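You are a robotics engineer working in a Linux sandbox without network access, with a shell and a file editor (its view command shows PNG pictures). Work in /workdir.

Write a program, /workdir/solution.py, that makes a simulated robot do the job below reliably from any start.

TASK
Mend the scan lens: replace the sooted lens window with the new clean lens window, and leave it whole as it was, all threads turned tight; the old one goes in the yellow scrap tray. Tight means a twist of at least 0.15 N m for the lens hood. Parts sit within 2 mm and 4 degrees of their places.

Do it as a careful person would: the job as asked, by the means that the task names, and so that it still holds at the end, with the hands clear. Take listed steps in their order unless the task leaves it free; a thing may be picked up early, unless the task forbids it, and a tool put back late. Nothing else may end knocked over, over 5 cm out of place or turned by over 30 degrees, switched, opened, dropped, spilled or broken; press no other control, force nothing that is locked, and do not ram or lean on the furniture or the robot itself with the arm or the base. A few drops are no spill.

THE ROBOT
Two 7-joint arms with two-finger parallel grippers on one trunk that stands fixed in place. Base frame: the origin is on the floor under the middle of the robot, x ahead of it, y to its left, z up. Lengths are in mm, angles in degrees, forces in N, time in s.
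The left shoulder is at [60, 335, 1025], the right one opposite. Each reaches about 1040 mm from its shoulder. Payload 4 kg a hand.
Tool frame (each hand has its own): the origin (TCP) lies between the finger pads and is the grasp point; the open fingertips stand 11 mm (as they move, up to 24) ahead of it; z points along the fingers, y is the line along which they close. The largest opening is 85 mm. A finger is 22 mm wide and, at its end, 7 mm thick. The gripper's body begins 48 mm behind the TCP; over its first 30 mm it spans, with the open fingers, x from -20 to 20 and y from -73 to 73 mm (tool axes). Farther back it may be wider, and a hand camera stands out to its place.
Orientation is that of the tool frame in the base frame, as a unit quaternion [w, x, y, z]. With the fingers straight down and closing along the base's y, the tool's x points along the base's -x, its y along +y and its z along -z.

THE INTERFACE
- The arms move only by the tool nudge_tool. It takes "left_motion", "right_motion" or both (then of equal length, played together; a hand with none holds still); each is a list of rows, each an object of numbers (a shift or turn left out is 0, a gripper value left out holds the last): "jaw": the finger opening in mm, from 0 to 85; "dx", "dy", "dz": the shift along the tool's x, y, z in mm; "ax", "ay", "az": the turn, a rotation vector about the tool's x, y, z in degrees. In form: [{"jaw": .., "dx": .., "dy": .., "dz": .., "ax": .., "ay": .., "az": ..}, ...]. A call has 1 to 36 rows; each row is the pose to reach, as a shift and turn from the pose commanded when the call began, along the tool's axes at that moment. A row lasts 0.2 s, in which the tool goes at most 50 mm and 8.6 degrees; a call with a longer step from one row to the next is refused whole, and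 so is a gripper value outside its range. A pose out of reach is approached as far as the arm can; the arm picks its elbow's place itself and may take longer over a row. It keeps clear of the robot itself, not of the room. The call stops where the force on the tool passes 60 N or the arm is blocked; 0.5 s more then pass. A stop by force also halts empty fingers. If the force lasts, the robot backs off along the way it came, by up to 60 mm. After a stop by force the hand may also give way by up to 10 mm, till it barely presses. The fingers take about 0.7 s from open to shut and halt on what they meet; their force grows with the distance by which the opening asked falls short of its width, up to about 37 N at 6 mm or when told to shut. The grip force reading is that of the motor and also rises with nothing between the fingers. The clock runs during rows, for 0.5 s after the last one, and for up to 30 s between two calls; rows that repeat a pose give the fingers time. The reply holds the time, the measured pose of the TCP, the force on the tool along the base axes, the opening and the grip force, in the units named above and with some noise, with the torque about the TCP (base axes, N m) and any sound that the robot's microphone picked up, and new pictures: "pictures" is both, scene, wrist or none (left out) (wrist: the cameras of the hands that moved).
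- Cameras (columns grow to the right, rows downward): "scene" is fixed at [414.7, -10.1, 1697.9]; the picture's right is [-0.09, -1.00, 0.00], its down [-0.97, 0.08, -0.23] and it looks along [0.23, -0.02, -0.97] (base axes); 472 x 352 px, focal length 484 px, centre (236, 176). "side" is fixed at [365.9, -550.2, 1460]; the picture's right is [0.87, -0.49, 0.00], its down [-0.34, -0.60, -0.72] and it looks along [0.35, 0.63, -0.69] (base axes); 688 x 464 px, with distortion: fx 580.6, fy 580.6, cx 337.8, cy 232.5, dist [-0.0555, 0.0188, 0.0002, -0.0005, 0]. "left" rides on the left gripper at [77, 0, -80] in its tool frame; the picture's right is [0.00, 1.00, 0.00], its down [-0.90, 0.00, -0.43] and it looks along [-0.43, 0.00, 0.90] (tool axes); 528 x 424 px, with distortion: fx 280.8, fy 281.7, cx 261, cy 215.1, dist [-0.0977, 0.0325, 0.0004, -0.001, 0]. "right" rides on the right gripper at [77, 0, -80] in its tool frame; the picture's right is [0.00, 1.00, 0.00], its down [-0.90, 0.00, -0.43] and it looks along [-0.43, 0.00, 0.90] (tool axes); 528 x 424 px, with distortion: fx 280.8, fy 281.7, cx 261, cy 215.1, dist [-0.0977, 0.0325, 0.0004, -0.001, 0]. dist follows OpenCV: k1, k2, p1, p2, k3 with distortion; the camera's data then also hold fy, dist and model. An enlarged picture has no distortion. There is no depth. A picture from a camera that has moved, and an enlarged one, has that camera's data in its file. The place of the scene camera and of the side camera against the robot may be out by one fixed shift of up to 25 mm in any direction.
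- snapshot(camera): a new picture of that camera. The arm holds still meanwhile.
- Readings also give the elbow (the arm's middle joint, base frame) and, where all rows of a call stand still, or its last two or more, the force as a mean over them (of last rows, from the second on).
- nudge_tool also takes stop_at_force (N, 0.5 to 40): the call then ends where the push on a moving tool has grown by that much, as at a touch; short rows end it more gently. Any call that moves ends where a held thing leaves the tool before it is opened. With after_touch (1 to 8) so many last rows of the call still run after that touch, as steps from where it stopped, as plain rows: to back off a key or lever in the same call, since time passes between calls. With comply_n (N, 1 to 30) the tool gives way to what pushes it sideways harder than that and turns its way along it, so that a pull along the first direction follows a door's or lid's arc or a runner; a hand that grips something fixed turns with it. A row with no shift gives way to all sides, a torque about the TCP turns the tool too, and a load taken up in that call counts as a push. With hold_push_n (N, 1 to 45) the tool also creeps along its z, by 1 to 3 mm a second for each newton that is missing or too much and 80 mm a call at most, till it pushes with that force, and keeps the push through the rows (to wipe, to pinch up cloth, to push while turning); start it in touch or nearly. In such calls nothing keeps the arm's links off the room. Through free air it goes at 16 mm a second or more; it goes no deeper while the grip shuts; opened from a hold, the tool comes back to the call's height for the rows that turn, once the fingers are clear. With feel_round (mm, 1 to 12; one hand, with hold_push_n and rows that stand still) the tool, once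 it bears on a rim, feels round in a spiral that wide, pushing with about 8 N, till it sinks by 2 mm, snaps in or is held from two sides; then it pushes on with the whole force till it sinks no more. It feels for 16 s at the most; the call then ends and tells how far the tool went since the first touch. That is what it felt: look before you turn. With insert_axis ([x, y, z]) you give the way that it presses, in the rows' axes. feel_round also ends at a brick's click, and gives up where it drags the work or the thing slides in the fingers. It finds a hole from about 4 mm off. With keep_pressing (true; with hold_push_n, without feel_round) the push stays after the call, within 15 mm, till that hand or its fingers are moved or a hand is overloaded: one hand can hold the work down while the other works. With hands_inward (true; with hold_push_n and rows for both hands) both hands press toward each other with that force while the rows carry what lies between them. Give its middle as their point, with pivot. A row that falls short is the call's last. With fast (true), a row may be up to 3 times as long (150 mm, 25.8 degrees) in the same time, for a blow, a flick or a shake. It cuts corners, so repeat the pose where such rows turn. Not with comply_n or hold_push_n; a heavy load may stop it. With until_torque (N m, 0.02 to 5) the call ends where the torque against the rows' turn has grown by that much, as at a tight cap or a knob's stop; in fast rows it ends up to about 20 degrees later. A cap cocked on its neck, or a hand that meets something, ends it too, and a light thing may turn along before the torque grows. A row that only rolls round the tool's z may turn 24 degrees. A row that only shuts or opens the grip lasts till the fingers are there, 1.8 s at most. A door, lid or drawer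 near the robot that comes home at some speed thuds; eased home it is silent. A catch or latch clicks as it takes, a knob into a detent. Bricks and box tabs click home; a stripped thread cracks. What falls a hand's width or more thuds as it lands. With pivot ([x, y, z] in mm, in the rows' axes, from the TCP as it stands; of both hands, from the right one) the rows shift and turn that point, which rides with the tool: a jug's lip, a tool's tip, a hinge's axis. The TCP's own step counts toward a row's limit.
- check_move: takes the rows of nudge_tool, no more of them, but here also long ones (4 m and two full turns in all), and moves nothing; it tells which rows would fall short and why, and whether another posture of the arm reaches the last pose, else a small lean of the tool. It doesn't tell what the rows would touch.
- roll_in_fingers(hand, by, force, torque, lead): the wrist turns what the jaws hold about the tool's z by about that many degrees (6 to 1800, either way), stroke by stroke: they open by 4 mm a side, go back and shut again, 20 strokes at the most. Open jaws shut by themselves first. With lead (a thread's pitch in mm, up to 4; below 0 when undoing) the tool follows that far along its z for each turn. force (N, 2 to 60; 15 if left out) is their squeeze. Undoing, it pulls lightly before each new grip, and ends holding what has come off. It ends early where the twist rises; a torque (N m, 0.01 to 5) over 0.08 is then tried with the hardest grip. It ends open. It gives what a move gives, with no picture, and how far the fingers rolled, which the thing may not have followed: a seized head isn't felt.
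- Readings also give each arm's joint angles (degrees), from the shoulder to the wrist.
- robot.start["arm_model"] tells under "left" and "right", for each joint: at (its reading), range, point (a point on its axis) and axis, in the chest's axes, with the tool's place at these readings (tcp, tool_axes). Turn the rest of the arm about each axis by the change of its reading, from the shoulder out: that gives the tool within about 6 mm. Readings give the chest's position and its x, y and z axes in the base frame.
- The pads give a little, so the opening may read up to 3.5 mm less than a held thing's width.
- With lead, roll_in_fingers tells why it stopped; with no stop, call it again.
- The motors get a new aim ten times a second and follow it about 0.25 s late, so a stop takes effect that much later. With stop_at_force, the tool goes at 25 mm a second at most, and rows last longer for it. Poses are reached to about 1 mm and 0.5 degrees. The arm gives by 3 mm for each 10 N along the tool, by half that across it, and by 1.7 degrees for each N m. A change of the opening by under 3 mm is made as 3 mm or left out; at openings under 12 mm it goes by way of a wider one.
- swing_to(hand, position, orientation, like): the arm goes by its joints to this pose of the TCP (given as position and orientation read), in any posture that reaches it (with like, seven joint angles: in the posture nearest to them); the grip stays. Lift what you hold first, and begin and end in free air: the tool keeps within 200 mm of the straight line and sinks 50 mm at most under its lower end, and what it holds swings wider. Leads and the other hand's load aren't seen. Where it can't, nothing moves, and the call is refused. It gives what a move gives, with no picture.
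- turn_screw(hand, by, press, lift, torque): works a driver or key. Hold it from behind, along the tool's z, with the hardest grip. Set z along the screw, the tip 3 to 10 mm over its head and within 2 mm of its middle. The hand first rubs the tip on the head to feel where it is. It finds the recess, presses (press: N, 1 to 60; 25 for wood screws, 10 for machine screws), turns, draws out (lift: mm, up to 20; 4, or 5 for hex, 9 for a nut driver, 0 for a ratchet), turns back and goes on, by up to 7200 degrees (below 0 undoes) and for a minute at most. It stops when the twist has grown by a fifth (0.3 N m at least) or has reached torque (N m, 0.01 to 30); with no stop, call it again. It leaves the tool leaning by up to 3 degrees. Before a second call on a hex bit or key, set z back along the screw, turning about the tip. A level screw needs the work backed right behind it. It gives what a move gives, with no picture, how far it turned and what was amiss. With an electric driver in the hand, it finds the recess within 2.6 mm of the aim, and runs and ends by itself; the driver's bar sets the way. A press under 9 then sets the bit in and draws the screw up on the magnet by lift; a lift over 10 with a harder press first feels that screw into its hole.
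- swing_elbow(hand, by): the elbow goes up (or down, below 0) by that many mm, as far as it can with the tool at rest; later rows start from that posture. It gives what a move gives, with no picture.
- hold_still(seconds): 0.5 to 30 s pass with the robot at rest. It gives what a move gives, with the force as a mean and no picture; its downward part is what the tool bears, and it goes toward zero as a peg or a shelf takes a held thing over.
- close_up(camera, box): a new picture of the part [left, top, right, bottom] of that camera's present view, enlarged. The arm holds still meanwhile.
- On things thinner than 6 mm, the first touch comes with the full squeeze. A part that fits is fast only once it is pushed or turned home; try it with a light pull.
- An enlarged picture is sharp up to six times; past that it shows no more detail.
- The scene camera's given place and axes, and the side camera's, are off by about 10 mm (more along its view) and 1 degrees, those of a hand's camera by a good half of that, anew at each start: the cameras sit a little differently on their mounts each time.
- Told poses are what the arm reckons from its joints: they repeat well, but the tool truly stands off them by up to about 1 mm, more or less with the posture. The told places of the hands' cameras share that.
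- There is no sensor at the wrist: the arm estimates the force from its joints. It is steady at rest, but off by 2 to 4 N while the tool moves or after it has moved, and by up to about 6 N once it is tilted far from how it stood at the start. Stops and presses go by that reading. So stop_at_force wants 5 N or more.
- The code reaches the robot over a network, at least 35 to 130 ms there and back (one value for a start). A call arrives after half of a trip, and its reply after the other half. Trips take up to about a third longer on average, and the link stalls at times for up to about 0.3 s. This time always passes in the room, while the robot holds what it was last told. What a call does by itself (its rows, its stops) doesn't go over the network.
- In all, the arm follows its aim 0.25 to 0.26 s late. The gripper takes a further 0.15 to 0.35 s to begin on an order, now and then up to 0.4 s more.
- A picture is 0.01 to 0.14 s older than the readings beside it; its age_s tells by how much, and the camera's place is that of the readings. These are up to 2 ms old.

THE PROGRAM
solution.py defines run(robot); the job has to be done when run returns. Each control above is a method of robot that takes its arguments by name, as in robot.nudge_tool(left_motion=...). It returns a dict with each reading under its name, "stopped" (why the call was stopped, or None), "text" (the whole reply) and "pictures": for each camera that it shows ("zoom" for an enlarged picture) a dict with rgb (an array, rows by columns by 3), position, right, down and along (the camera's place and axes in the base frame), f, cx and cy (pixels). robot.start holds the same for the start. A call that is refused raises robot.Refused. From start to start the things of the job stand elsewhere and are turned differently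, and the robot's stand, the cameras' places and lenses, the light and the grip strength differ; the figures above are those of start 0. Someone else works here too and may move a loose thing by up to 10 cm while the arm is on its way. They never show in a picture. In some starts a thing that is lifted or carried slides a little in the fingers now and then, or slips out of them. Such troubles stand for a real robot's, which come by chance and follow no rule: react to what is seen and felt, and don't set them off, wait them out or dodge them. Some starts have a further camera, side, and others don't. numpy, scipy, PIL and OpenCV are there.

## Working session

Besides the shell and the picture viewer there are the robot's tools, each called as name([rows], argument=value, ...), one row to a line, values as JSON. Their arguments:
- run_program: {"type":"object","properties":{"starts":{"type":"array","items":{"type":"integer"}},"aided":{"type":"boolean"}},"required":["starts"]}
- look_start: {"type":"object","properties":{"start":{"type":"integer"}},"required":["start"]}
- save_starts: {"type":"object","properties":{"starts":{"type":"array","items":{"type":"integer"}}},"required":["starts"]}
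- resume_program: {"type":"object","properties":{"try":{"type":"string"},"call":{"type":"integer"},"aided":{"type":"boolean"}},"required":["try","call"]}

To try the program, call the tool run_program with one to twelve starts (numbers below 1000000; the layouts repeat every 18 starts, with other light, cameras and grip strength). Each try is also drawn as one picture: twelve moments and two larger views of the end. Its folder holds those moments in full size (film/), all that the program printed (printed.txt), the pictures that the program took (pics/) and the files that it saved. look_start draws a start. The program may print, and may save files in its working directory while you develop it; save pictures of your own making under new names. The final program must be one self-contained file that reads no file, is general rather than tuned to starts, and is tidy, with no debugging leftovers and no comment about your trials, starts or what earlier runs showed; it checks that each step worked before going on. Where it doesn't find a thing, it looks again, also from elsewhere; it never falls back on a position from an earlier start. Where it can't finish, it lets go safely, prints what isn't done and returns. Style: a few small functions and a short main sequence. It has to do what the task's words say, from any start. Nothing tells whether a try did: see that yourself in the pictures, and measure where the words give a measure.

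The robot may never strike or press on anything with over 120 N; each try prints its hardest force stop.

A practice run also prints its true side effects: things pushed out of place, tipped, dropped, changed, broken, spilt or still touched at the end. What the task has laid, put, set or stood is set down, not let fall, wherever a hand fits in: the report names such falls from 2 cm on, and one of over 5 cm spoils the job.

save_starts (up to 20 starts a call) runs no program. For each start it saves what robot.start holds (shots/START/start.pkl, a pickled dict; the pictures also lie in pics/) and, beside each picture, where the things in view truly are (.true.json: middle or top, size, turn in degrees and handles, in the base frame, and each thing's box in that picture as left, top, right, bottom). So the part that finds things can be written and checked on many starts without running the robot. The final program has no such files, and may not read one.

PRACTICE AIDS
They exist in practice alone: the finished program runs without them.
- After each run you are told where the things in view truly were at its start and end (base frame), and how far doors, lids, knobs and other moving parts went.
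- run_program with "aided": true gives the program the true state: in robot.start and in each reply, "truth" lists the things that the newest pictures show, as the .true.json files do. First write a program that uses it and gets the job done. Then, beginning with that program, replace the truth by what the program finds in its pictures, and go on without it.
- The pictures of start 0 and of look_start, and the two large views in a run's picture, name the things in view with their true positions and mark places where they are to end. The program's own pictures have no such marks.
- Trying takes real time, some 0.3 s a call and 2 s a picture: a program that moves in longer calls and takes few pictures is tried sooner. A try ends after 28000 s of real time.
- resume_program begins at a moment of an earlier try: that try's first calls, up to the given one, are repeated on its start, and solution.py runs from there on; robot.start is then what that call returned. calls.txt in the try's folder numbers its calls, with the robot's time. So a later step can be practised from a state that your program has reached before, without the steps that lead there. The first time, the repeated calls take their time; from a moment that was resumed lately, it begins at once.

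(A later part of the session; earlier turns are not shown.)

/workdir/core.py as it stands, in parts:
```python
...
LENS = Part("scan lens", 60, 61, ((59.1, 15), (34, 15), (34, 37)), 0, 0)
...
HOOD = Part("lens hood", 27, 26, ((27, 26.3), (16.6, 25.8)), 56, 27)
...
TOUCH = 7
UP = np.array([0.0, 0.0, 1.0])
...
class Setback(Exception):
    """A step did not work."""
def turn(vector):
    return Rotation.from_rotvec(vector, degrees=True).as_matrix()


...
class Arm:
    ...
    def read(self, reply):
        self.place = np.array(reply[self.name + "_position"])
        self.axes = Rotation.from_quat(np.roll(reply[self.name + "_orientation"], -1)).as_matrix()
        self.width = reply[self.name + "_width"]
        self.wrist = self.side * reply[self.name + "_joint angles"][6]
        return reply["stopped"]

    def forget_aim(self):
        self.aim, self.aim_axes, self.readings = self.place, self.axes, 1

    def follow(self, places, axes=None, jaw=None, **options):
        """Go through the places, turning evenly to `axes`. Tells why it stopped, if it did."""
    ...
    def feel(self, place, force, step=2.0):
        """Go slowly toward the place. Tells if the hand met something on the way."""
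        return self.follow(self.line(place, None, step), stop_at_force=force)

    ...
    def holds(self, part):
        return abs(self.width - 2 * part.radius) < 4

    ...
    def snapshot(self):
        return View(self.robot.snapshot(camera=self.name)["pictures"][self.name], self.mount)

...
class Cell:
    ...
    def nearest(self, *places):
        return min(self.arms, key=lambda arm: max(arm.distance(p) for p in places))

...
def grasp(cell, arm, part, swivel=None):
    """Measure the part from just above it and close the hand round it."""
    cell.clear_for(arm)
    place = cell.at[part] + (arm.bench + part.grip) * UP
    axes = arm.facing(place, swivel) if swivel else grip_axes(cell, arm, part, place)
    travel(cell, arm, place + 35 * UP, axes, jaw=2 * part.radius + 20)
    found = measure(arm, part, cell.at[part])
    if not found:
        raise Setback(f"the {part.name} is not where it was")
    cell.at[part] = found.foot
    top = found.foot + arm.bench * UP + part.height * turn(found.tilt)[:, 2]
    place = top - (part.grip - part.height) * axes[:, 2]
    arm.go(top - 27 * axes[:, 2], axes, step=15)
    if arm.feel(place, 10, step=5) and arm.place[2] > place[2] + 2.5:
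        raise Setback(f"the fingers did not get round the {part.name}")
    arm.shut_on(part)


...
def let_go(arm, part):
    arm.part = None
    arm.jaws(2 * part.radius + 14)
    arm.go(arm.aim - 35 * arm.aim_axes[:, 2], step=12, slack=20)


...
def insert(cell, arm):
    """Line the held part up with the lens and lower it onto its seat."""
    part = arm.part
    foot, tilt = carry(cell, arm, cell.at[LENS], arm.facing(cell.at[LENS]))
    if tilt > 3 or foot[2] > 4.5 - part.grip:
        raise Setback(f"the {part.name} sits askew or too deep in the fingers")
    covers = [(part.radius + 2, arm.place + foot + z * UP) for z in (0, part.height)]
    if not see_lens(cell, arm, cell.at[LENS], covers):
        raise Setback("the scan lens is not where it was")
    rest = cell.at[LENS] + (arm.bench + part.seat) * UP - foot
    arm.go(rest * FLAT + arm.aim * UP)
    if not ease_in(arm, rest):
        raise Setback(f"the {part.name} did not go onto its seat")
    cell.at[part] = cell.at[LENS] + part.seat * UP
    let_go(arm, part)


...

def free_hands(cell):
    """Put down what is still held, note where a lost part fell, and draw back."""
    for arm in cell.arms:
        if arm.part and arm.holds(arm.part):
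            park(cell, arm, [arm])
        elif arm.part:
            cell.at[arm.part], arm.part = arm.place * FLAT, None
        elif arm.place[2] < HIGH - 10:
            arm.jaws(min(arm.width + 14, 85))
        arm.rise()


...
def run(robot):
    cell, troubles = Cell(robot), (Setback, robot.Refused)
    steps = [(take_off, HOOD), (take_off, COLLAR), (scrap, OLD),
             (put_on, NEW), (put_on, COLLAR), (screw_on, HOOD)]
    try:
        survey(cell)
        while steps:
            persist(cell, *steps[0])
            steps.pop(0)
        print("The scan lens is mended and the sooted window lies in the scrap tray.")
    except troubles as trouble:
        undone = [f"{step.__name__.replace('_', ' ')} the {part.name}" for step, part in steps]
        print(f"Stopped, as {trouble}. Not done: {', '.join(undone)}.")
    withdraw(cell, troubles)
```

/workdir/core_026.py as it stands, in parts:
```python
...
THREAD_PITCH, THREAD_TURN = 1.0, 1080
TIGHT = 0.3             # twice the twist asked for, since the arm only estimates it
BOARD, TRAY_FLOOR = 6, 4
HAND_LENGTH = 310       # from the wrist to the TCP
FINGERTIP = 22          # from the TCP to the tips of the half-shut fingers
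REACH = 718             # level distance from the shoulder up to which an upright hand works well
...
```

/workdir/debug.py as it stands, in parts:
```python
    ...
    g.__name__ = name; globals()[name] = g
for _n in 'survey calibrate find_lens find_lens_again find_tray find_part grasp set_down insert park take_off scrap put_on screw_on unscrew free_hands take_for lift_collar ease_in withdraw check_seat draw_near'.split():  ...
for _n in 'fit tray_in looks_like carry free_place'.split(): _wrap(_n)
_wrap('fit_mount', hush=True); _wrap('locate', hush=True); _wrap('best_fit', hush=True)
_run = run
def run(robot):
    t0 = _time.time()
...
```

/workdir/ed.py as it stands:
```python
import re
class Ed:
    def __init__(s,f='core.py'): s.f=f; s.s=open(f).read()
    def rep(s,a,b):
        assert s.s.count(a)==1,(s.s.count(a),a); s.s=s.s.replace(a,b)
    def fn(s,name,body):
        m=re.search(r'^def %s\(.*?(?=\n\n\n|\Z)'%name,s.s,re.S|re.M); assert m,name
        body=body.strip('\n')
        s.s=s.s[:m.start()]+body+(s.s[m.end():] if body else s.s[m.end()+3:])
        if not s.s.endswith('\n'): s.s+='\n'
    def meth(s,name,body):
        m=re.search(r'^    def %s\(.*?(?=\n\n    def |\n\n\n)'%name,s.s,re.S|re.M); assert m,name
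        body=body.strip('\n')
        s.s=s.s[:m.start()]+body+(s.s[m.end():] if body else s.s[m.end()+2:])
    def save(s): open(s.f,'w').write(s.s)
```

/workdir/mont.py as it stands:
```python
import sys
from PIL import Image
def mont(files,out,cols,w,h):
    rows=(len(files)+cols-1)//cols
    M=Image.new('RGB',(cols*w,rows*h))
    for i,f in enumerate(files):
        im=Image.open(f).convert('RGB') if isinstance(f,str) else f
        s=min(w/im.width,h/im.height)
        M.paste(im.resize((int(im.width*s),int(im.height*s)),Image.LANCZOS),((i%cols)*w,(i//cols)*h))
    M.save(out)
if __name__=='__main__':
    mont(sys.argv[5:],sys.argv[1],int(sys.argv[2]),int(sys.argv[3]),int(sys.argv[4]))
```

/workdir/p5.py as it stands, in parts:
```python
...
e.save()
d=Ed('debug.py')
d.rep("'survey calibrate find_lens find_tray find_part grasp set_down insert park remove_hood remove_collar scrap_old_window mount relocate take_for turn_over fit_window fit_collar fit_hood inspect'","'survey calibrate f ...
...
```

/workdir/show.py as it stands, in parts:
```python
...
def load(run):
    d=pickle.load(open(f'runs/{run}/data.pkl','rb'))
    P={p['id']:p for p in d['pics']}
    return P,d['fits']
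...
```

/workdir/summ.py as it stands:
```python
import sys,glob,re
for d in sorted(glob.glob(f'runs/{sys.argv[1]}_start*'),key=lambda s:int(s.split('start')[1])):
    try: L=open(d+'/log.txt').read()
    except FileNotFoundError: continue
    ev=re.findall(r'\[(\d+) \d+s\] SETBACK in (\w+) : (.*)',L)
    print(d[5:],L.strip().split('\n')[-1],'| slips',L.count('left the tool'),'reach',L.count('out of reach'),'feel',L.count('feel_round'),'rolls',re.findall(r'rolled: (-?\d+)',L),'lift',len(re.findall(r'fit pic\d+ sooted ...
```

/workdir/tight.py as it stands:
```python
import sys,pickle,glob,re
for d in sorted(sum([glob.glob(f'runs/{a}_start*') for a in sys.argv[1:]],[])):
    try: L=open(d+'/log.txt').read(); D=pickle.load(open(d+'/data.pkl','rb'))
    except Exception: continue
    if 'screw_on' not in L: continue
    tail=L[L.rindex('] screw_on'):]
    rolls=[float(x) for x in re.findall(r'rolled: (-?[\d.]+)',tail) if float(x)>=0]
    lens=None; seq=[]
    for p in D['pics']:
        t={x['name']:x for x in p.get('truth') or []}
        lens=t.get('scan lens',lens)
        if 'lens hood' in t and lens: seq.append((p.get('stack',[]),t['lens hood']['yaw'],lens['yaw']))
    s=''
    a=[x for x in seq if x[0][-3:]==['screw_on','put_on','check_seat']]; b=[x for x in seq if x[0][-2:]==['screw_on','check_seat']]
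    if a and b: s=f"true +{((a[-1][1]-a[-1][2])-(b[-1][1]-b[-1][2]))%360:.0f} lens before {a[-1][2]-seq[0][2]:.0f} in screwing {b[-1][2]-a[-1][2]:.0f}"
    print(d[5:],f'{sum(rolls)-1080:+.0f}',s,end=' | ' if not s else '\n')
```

```bash
cd /workdir && cp core_026.py core.py && python3 - <<'E'
from ed import Ed
e=Ed('core.py')
e.rep('''TIGHT = 0.3             # twice the twist asked for, since the arm only estimates it
''','''TIGHT = 0.3             # twice the twist asked for, since the arm only estimates it
LAST_TURN = 25          # beyond that estimate, as a margin
PRESS = 10              # steadies the lens on the bench, yet does not slide the fingers
''')
e.rep("arm.feel(place, 10, step=5)","arm.feel(place, TOUCH, step=5)")
e.rep('''def free_hands(cell):''','''def tighten(cell, part):
    """Give the hood its last turn, pressing down so that the lens does not turn along."""
    arm = cell.nearest(cell.at[LENS])
    grasp(cell, arm, part)
    stopped = arm.follow([arm.aim] * 30, arm.aim_axes @ turn(LAST_TURN * UP), hold_push_n=PRESS)
    arm.forget_aim()
    if stopped or not arm.holds(part):
        raise Setback(f"the {part.name} did not get its last turn")
    let_go(arm, part)


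def free_hands(cell):''')
e.rep("(screw_on, HOOD)]","(screw_on, HOOD), (tighten, HOOD)]")
e.save()
s=open('debug.py').read()
s=s.replace("check_seat draw_near'","check_seat draw_near tighten'")
s=s.replace("_run = run\n","""_tighten = tighten
def tighten(cell, part):
    _tighten(cell, part)
    _S['stack'].append('final'); cell.nearest(cell.at[LENS]).snapshot(); _S['stack'].pop()
_run = run
""")
open('debug.py','w').write(s)
s=open('tight.py').read()
s=s.replace("    print(d[5:]","""    c=[x for x in seq if x[0][-1:]==['final']]
    if a and b and c: s+=f" | final +{((a[-1][1]-a[-1][2])-(c[-1][1]-c[-1][2]))%360:.0f} lens {c[-1][2]-b[-1][2]:.0f} total {c[-1][2]-seq[0][2]:.0f}"
    print(d[5:]""")
open('tight.py','w').write(s)
E
cat core.py debug.py > solution.py; python3 -m py_compile solution.py && diff core_026.py core.py | wc -l
```

```text
23
```

run_program(starts=[85,94,88,96], aided=true)

```text
start 85: the program ran to its end; ended at 705 s after 398 calls; force stops 0; side effects: none; picture: runs/037_start85/film.png
truly, at the start (base frame, mm): scan lens middle [614.0, -51.0, 770.0], turned -136.0 degrees; clean lens window middle [564.0, -261.0, 752.0], turned -26.0 degrees; window collar middle [614.0, -51.0, 808.0], turned -136.0 degrees; lens hood middle [614.0, -51.0, 806.0], turned -136.0 degrees; sooted lens window middle [614.0, -51.0, 803.0], turned -136.0 degrees; lens scrap top [676.0, 182.0, 744.0], turned -67.0 degrees; yellow scrap tray middle [676.0, 182.0, 753.0], turned -67.0 degrees; lens parts board middle [657.0, -263.0, 743.0], turned -98.0 degrees; grey spacer middle [838.0, 133.0, 748.0], turned -90.0 degrees
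truly, at the end (base frame, mm): scan lens middle [613.0, -51.0, 770.0], turned -139.0 degrees; clean lens window middle [613.0, -50.0, 803.0], turned -24.0 degrees; window collar middle [613.0, -50.0, 808.0], turned -153.0 degrees; lens hood middle [613.0, -51.0, 805.0], turned -129.0 degrees; sooted lens window middle [672.0, 180.0, 751.0], turned -112.0 degrees; lens scrap top [676.0, 182.0, 744.0], turned -67.0 degrees; lens parts board middle [657.0, -263.0, 743.0], turned -98.0 degrees; yellow scrap tray middle [676.0, 182.0, 753.0], turned -67.0 degrees
Setback: the clean window sits askew or too deep in the fingers
Setback: the lens hood sits askew or too deep in the fingers
Setback: the lens hood sits askew or too deep in the fingers
Setback: the lens hood sits askew or too deep in the fingers
The scan lens is mended and the sooted window lies in the scrap tray.

start 94: the program ran to its end; ended at 632 s after 287 calls; force stops 0; side effects: none; picture: runs/037_start94/film.png
truly, at the start (base frame, mm): scan lens middle [655.0, 85.0, 770.0], turned -43.0 degrees; clean lens window middle [731.0, -96.0, 753.0], turned -126.0 degrees; window collar middle [655.0, 85.0, 808.0], turned -43.0 degrees; lens hood middle [655.0, 85.0, 806.0], turned -43.0 degrees; sooted lens window middle [655.0, 85.0, 803.0], turned -43.0 degrees; lens scrap top [722.0, 308.0, 744.0], turned -65.0 degrees; yellow scrap tray middle [722.0, 308.0, 753.0], turned -65.0 degrees; lens parts board middle [689.0, -173.0, 743.0], turned -86.0 degrees; grey spacer middle [888.0, 234.0, 748.0], turned -90.0 degrees
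truly, at the end (base frame, mm): scan lens middle [655.0, 85.0, 770.0], turned -42.0 degrees; clean lens window middle [655.0, 85.0, 803.0], turned 175.0 degrees; window collar middle [655.0, 84.0, 808.0], turned -53.0 degrees; lens hood middle [655.0, 85.0, 805.0], turned -41.0 degrees; sooted lens window middle [718.0, 306.0, 751.0], turned -21.0 degrees; lens scrap top [722.0, 308.0, 744.0], turned -65.0 degrees; yellow scrap tray middle [722.0, 308.0, 753.0], turned -65.0 degrees
Setback: stopped in row 7 (left hand): the held thing left the tool
The scan lens is mended and the sooted window lies in the scrap tray.

start 88: the program ran to its end; ended at 575 s after 239 calls; force stops 0; side effects: none; picture: runs/037_start88/film.png
truly, at the start (base frame, mm): scan lens middle [738.0, 114.0, 770.0], turned -53.0 degrees; clean lens window middle [673.0, -75.0, 753.0], turned -176.0 degrees; window collar middle [738.0, 114.0, 808.0], turned -53.0 degrees; lens hood middle [738.0, 114.0, 806.0], turned -53.0 degrees; sooted lens window middle [738.0, 114.0, 803.0], turned -53.0 degrees; lens scrap top [699.0, 370.0, 744.0], turned -105.0 degrees; lens parts board middle [669.0, -141.0, 743.0], turned -81.0 degrees; yellow scrap tray middle [699.0, 370.0, 753.0], turned -105.0 degrees; scan lens leaflet middle [940.0, -40.0, 873.0], turned -90.0 degrees
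truly, at the end (base frame, mm): scan lens middle [737.0, 114.0, 770.0], turned -45.0 degrees; clean lens window middle [737.0, 114.0, 803.0], turned 165.0 degrees; window collar middle [737.0, 114.0, 808.0], turned -59.0 degrees; lens hood middle [737.0, 114.0, 805.0], turned -100.0 degrees; sooted lens window middle [697.0, 363.0, 751.0], turned -20.0 degrees; lens scrap top [699.0, 370.0, 744.0], turned -105.0 degrees; yellow scrap tray middle [699.0, 370.0, 753.0], turned -105.0 degrees
The scan lens is mended and the sooted window lies in the scrap tray.

start 96: the program ran to its end; ended at 538 s after 230 calls; force stops 0; side effects: none; picture: runs/037_start96/film.png
truly, at the start (base frame, mm): scan lens middle [617.0, 45.0, 770.0], turned -61.0 degrees; clean lens window middle [574.0, -217.0, 753.0], turned 155.0 degrees; window collar middle [617.0, 45.0, 808.0], turned -61.0 degrees; lens hood middle [617.0, 45.0, 806.0], turned -61.0 degrees; sooted lens window middle [617.0, 45.0, 803.0], turned -61.0 degrees; lens scrap top [645.0, 273.0, 744.0], turned -108.0 degrees; yellow scrap tray middle [645.0, 273.0, 753.0], turned -108.0 degrees; lens parts board middle [645.0, -167.0, 743.0], turned -71.0 degrees; grey spacer middle [838.0, 233.0, 748.0], turned -90.0 degrees
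truly, at the end (base frame, mm): scan lens middle [617.0, 45.0, 770.0], turned -58.0 degrees; clean lens window middle [617.0, 45.0, 803.0], turned 170.0 degrees; window collar middle [617.0, 45.0, 808.0], turned -72.0 degrees; lens hood middle [617.0, 45.0, 805.0], turned -53.0 degrees; sooted lens window middle [641.0, 270.0, 751.0], turned -36.0 degrees; lens scrap top [645.0, 273.0, 744.0], turned -108.0 degrees; yellow scrap tray middle [645.0, 273.0, 753.0], turned -108.0 degrees; lens parts board middle [645.0, -167.0, 743.0], turned -71.0 degrees
The scan lens is mended and the sooted window lies in the scrap tray.
```

```bash
cd /workdir && python3 tight.py 037; python3 summ.py 037 | cut -c1-420; for s in 85 88 94 96; do grep -m1 -B1 -A4 hold_push runs/037_start$s/log.txt | cut -c1-170; done; grep -n "carry\|left the tool" runs/037_start85/log.txt | cut -c1-200
```

```text
037_start85 +53 true +68 lens before 2 in screwing -5 | final +88 lens 0 total -3
037_start88 +22 true +55 lens before 11 in screwing -3 | final +75 lens 0 total 8
037_start94 +36 true +52 lens before 1 in screwing 0 | final +67 lens 0 total 1
037_start96 +36 true +57 lens before 3 in screwing 0 | final +79 lens 0 total 3
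037_start85 [398 705s] END real 702 | slips 0 reach 0 feel 0 rolls ['-770', '-410', '1030', '103'] lift 0 ['143:insert:clean window sits askew or too deep in the fingers', '223:insert:lens hood sits askew or too deep in the fingers', '265:insert:lens hood sits askew or too deep in the fingers', '311:insert:lens hood sits askew or too deep in the fingers']
037_start88 [239 575s] END real 543 | slips 0 reach 0 feel 0 rolls ['-810', '-298', '750', '352'] lift 0 []
037_start94 [287 632s] END real 587 | slips 2 reach 0 feel 0 rolls ['-840', '-311', '770', '346'] lift 0 ['153:carry:ped in row 7 (left hand): the held thing left the tool']
037_start96 [230 538s] END real 519 | slips 0 reach 0 feel 0 rolls ['-850', '-317', '770', '346'] lift 0 []
[391 690s]     . nudge r  [614.4, -51.2, 819.6] z [-0.2  0. ] w 54.0 F [0.9, 3.8, -0.4] j 61.9 113.1
[392 697s]     . nudge r {'hold_push_n': 10} [615.0, -52.3, 818.7] z [-0.1 -0.2] w 54.0 F [-4.5, -1.3, 10.1] j 62.0 91.3
[393 700s]     . nudge r  [614.9, -52.3, 818.6] z [ 0.1 -0.2] w 67.6 F [-0.4, 1.5, -0.1] j 62.2 91.0
[394 701s]     . nudge r  [613.8, -52.2, 849.1] z [ 0.1 -0.2] w 67.6 F [-2.4, -1.0, 1.4] j 60.8 91.2
[395 701s] withdraw  (<class '<run_path>.Setback'> <class '__main__.Refused'>)
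[395 701s] free_hands 
[232 560s]     . nudge l  [737.8, 114.4, 820.6] z [-0.1 -0.1] w 54.1 F [-1.9, -0.1, 1.8] j 24.0 127.2
[233 566s]     . nudge l {'hold_push_n': 10} [738.5, 114.2, 819.8] z [ 0.4 -0.2] w 53.6 F [-2.5, 0.4, 9.0] j 24.5 150.6
[234 568s]     . nudge l  [738.5, 114.3, 819.6] z [ 0.4 -0.2] w 68.0 F [-1.1, 0.4, 0.9] j 24.7 150.7
[235 569s]     . nudge l  [737.4, 113.9, 847.7] z [-0.2 -0.4] w 68.0 F [-1.3, -0.8, 2.1] j 19.9 152.1
[236 569s] withdraw  (<class '<run_path>.Setback'> <class '__main__.Refused'>)
[236 569s] free_hands 
[280 617s]     . nudge l  [654.4, 85.0, 819.5] z [0. 0.] w 53.9 F [1.7, -1.7, -0.3] j 55.1 117.3
[281 624s]     . nudge l {'hold_push_n': 10} [655.9, 85.4, 815.1] z [0.1 0. ] w 53.9 F [0.0, 1.0, 8.5] j 54.9 139.6
[282 625s]     . nudge l  [655.8, 85.5, 815.0] z [0.1 0. ] w 68.4 F [0.2, -0.4, 0.5] j 55.0 139.6
[283 627s]     . nudge l  [654.5, 85.2, 843.6] z [-0.2 -0.1] w 68.4 F [2.6, -0.4, -2.0] j 53.3 140.7
[284 627s] withdraw  (<class '<run_path>.Setback'> <class '__main__.Refused'>)
[284 627s] free_hands 
[223 523s]     . nudge l  [617.5, 45.0, 819.7] z [-0.1  0.1] w 53.9 F [-2.4, 2.5, 0.8] j 60.2 114.6
[224 530s]     . nudge l {'hold_push_n': 10} [618.1, 44.7, 818.7] z [ 0.1 -0.2] w 53.5 F [-4.1, 3.9, 10.3] j 60.3 136.3
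[225 531s]     . nudge l  [618.1, 44.6, 818.7] z [ 0.1 -0.2] w 67.9 F [-0.9, 0.0, -0.8] j 60.4 136.4
[226 532s]     . nudge l  [617.2, 44.6, 847.7] z [ 0.1 -0.2] w 67.9 F [0.1, 0.1, -0.8] j 59.0 138.0
[227 532s] withdraw  (<class '<run_path>.Setback'> <class '__main__.Refused'>)
[227 532s] free_hands 
145:[89 226s]    carry  right [563.51  66.26   0.  ]  -> ([ -0.12   0.02 -25.8 ] 0.48) 
168:[105 255s]    carry  right [ 723.51 -117.74    0.  ]  -> ([  0.13  -0.08 -24.73] 0.53) 
194:[123 284s]    carry  left [671.51 180.26   4.  ]  -> ([ -0.17  -0.12 -30.62] 0.26) 
221:[143 312s]    carry  right [615.51 -51.74   0.  ]  -> ([  0.    0.  -30.5] 45) 
230:[146 316s]    carry  right [ 641.51 -227.74    6.  ]  -> ([  0.    0.  -30.5] 45) 
295:[181 359s]    carry  right [614.1  -52.74   0.  ]  -> ([  0.14  -0.06 -30.12] 0.51) 
324:[202 383s]    carry  right [615.02 -52.24   0.  ]  -> ([  0.27  -0.11 -24.86] 0.35) 
354:[223 406s]    carry  right [614.8  -52.34   0.  ]  -> ([  0.85  -0.36 -27.41] 3.86) 
363:[226 410s]    carry  right [563.51  66.26   0.  ]  -> ([  0.29  -0.06 -26.97] 0.74) 
419:[265 457s]    carry  right [614.14 -52.81   0.  ]  -> ([  0.34  -0.15 -27.93] 3.21) 
428:[268 460s]    carry  right [563.51  66.26   0.  ]  -> ([  0.54  -0.11 -27.47] 0.42) 
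485:[311 511s]    carry  right [614.16 -52.82   0.  ]  -> ([  0.45  -0.19 -27.61] 3.13) 
494:[314 514s]    carry  right [563.51  66.26   0.  ]  -> ([  0.11  -0.02 -26.82] 0.59) 
547:[351 560s]    carry  right [613.96 -52.76   0.  ]  -> ([  0.35  -0.15 -26.59] 0.66) 
```

```bash
cd /workdir && cat show.py; grep -n "locate pic\(143\|146\|223\|226\|265\|311\|351\) \|TRUE lens hood" runs/037_start85/log.txt | cut -c1-220 | tail -32; python3 show.py 3 037_start85 143 146 223 226 311 351
```

```text
import sys, pickle, numpy as np, cv2
from PIL import Image
import core
from core import *
from mont import mont
np.set_printoptions(suppress=True, precision=2, linewidth=200)
PARTS={'scan lens':LENS,'scan lens+':WHOLE,'lens hood':HOOD,'window collar':COLLAR,'sooted window':OLD,'clean window':NEW}
def load(run):
    d=pickle.load(open(f'runs/{run}/data.pkl','rb'))
    P={p['id']:p for p in d['pics']}
    return P,d['fits']
def view(P,f):
    p=dict(P[f['pic']]); p['rgb']=cv2.imdecode(p['png'],1)
    v=View(p,np.zeros(6)); v.eye=f['eye']; v.axes=f['axes']; return v
def draw(v,part=None,res=None,gamma=1,txt='',col=(0,255,0),im=None):
    if im is None: im=(255*(v.picture['rgb']/255.)**gamma).astype(np.uint8).copy()
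    if part is not None:
        T=turn(res[1]); pts=outline(part,(v.eye-res[0])@T)
        for u in v.project(res[0]+pts@T.T)[::2]: cv2.circle(im,(int(round(u[0])),int(round(u[1]))),1,col,-1)
    cv2.putText(im,txt,(5,20),0,0.7,(255,255,0),2)
    return im
if __name__=='__main__':
    ims=[]
    for a in sys.argv[2:]:
        if '_' in a: P,F=load(a); continue
        i=int(a); fs=[f for f in F if f['pic']==i]
        if fs: f=fs[-1]; ims.append(Image.fromarray(draw(view(P,f),f.get('obj') and Part(*f['obj']) or PARTS[f['part']],f['res'],0.7,a)))
        else: ims.append(Image.fromarray(cv2.imdecode(P[i]['png'],1)))
    n=int(sys.argv[1]); w=1500//n
    mont(ims,'/tmp/m.png',n,w,w if len(ims)>n or n>2 else w*424//528)
4:[0 0s]       TRUE lens hood [614.0, -51.0, 806.0] tilt 0 yaw -136.0
122:[74 172s]       TRUE lens hood [614.0, -52.0, 808.0] tilt 0 yaw -86.0
128:[79 214s]       TRUE lens hood [614.0, -52.0, 814.0] tilt 0 yaw -36.0
130:[80 215s]       TRUE lens hood [614.0, -52.0, 809.0] tilt 0 yaw -36.0
136:[85 222s]       TRUE lens hood [614.0, -51.0, 814.0] tilt 0 yaw -36.0
141:[86 223s]       TRUE lens hood [615.0, -52.0, 849.0] tilt 0 yaw -36.0
143:[87 225s]       TRUE lens hood [562.0, 66.0, 800.0] tilt 0 yaw -24.0
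147:[90 233s]       TRUE lens hood [562.0, 67.0, 753.0] tilt 0 yaw -24.0
220:[143 312s]    locate pic143 clean window [ -0.   -0.  -30.5] 10 -> ([  4.37   0.11 -33.43] [ 5.   -6.59  0.  ] 0.57) err [-611.63   51.11 -853.43]
229:[146 316s]    locate pic146 clean window [ -0.   -0.  -30.5] 10 -> ([  4.7    0.42 -31.92] [  5.45 -10.83   0.  ] 0.57) err [-637.3   227.42 -808.92]
350:[220 404s]       TRUE lens hood [561.0, 68.0, 799.0] tilt 0 yaw -24.0
352:[221 405s]       TRUE lens hood [614.0, -52.0, 848.0] tilt 1 yaw -36.0
353:[223 406s]    locate pic223 lens hood [ -0.  -0. -27.] 10 -> ([  0.92  -0.02 -27.41] [ 0.29 -3.85  0.  ] 0.81) err [-613.08   51.98 -862.41]
361:[224 409s]       TRUE lens hood [563.0, 67.0, 800.0] tilt 1 yaw -25.0
362:[226 410s]    locate pic226 lens hood [ -0.  -0. -27.] 10 -> ([  0.29  -0.11 -26.97] [ 0.1  -0.74  0.  ] 0.89) err [-562.71  -67.11 -812.97]
365:[227 416s]       TRUE lens hood [562.0, 67.0, 753.0] tilt 0 yaw -24.0
415:[262 454s]       TRUE lens hood [562.0, 68.0, 798.0] tilt 0 yaw -25.0
417:[263 456s]       TRUE lens hood [614.0, -52.0, 848.0] tilt 0 yaw -36.0
418:[265 457s]    locate pic265 lens hood [ -0.  -0. -27.] 10 -> ([  0.37   0.16 -27.93] [-0.02 -3.21  0.  ] 0.84) err [-613.63   52.16 -862.93]
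426:[266 459s]       TRUE lens hood [563.0, 67.0, 798.0] tilt 0 yaw -25.0
430:[269 467s]       TRUE lens hood [563.0, 67.0, 753.0] tilt 0 yaw -25.0
481:[308 508s]       TRUE lens hood [562.0, 67.0, 799.0] tilt 0 yaw -25.0
483:[309 510s]       TRUE lens hood [613.0, -52.0, 849.0] tilt 0 yaw -36.0
484:[311 511s]    locate pic311 lens hood [ -0.  -0. -27.] 10 -> ([  0.49   0.33 -27.61] [-0.12 -3.13  0.  ] 0.81) err [-612.51   52.33 -862.61]
492:[312 513s]       TRUE lens hood [563.0, 67.0, 799.0] tilt 0 yaw -25.0
496:[315 520s]       TRUE lens hood [563.0, 68.0, 753.0] tilt 0 yaw -25.0
543:[348 557s]       TRUE lens hood [563.0, 68.0, 799.0] tilt 0 yaw -25.0
545:[349 559s]       TRUE lens hood [613.0, -52.0, 849.0] tilt 1 yaw -36.0
546:[351 560s]    locate pic351 lens hood [ -0.  -0. -27.] 10 -> ([  0.39   0.17 -26.59] [ 0.19 -0.63  0.  ] 0.80) err [-612.61   52.17 -861.59]
552:[355 567s]       TRUE lens hood [614.0, -52.0, 809.0] tilt 0 yaw -36.0
567:[369 646s]       TRUE lens hood [614.0, -52.0, 806.0] tilt 0 yaw 13.0
```

View /tmp/m.png

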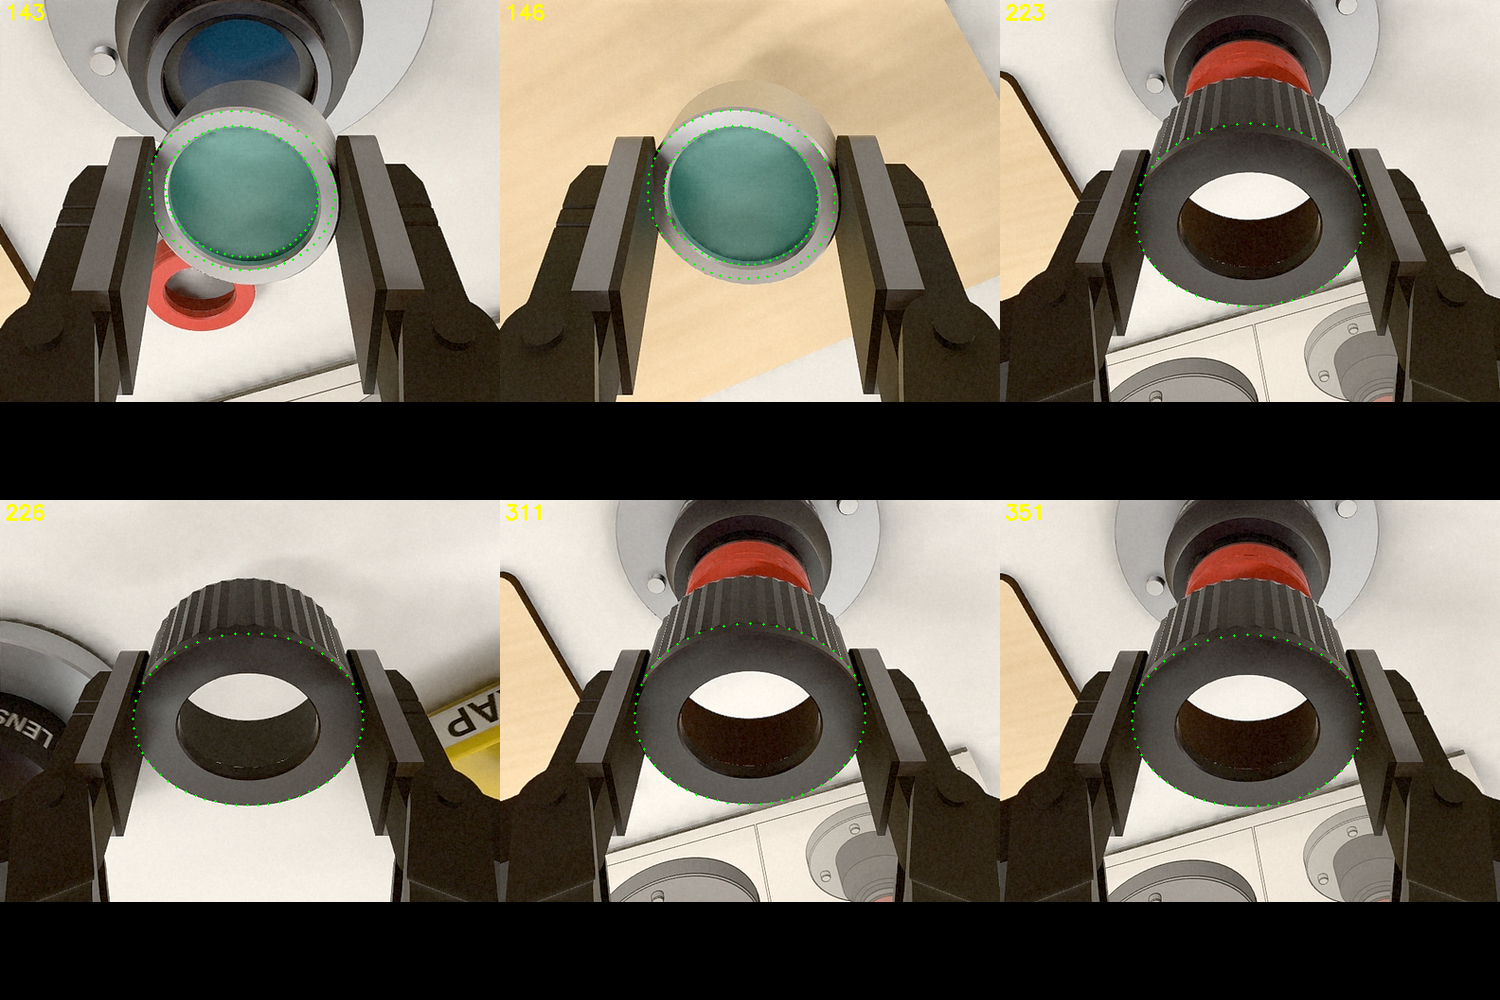

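```bash
cd /workdir && cat > hoodfit.py <<'E'
import glob,pickle,sys,numpy as np
from multiprocessing import Pool
import core
from show import *
def job(d):
    try: P,F=load(d[5:])
    except Exception: return []
    out=[]
    for f in F:
        if f.get('stack',[])[-2:]==['insert','carry']:
            t=[x for x in P[f['pic']].get('truth') or [] if x['name'].split()[-1]==f['part'].split()[-1] and x['centre'][2]>825]
            out.append((d[5:],f['pic'],f['part'],round(float(np.linalg.norm(f['res'][1])),1),round(f['res'][2],2),t[0]['tilt'] if t else None))
    return out
if __name__=='__main__':
    ds=sorted(sum([glob.glob(f'runs/{a}_start*') for a in '017 021 022 024 025 026 035 037'.split()],[]))
    R=sum(Pool(4).map(job,ds),[])
    for part in ('lens hood','window collar','clean window'):
        r=[x for x in R if x[2]==part]; print(part,len(r),np.percentile([x[3] for x in r],[50,75,90]))
        for x in r:
            if x[3]>2 or (x[5] or 0)>1: print('  ',x)
E
python3 hoodfit.py
```

```text
lens hood 61 [0.6 0.9 1.3]
   ('021_start69', 215, 'lens hood', 3.8, np.float64(0.86), 4)
   ('037_start85', 223, 'lens hood', 3.9, np.float64(0.81), 1)
   ('037_start85', 265, 'lens hood', 3.2, np.float64(0.84), 0)
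   ('037_start85', 311, 'lens hood', 3.1, np.float64(0.81), 0)
   ('037_start88', 192, 'lens hood', 2.7, np.float64(0.82), 0)
   ('037_start96', 183, 'lens hood', 2.7, np.float64(0.86), 0)
window collar 48 [0.3  0.43 0.6 ]
   ('022_start93', 187, 'window collar', 7.3, np.float64(0.89), 7)
clean window 61 [0.6 0.8 1.1]
   ('017_start34', 137, 'clean window', 0.3, np.float64(0.97), 3)
   ('017_start34', 166, 'clean window', 0.4, np.float64(0.96), 3)
   ('017_start34', 193, 'clean window', 0.3, np.float64(0.96), 4)
   ('017_start34', 220, 'clean window', 0.6, np.float64(0.97), 3)
   ('017_start34', 264, 'clean window', 10.8, np.float64(0.92), 8)
   ('017_start34', 293, 'clean window', 0.5, np.float64(0.96), 4)
   ('017_start34', 322, 'clean window', 0.3, np.float64(0.97), 4)
   ('021_start67', 139, 'clean window', 12.3, np.float64(0.65), 14)
   ('022_start85', 141, 'clean window', 15.8, np.float64(0.82), 15)
   ('037_start85', 143, 'clean window', 8.3, np.float64(0.57), 15)
```

```bash
cd /workdir && python3 - <<'E'
from ed import Ed
e=Ed('core.py')
e.rep("    if tilt > 3 or foot[2] > 4.5 - part.grip:","    if tilt > (4.5 if part == HOOD else 3) or foot[2] > 4.5 - part.grip:")
e.save()
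E
awk 'length>100' core.py; python3 -m pyflakes core.py 2>&1 | head; cp core.py core_038.py; cp core.py solution.py; python3 -m py_compile solution.py; wc -l solution.py
```

```text
python3.13: No module named pyflakes
901 solution.py
```

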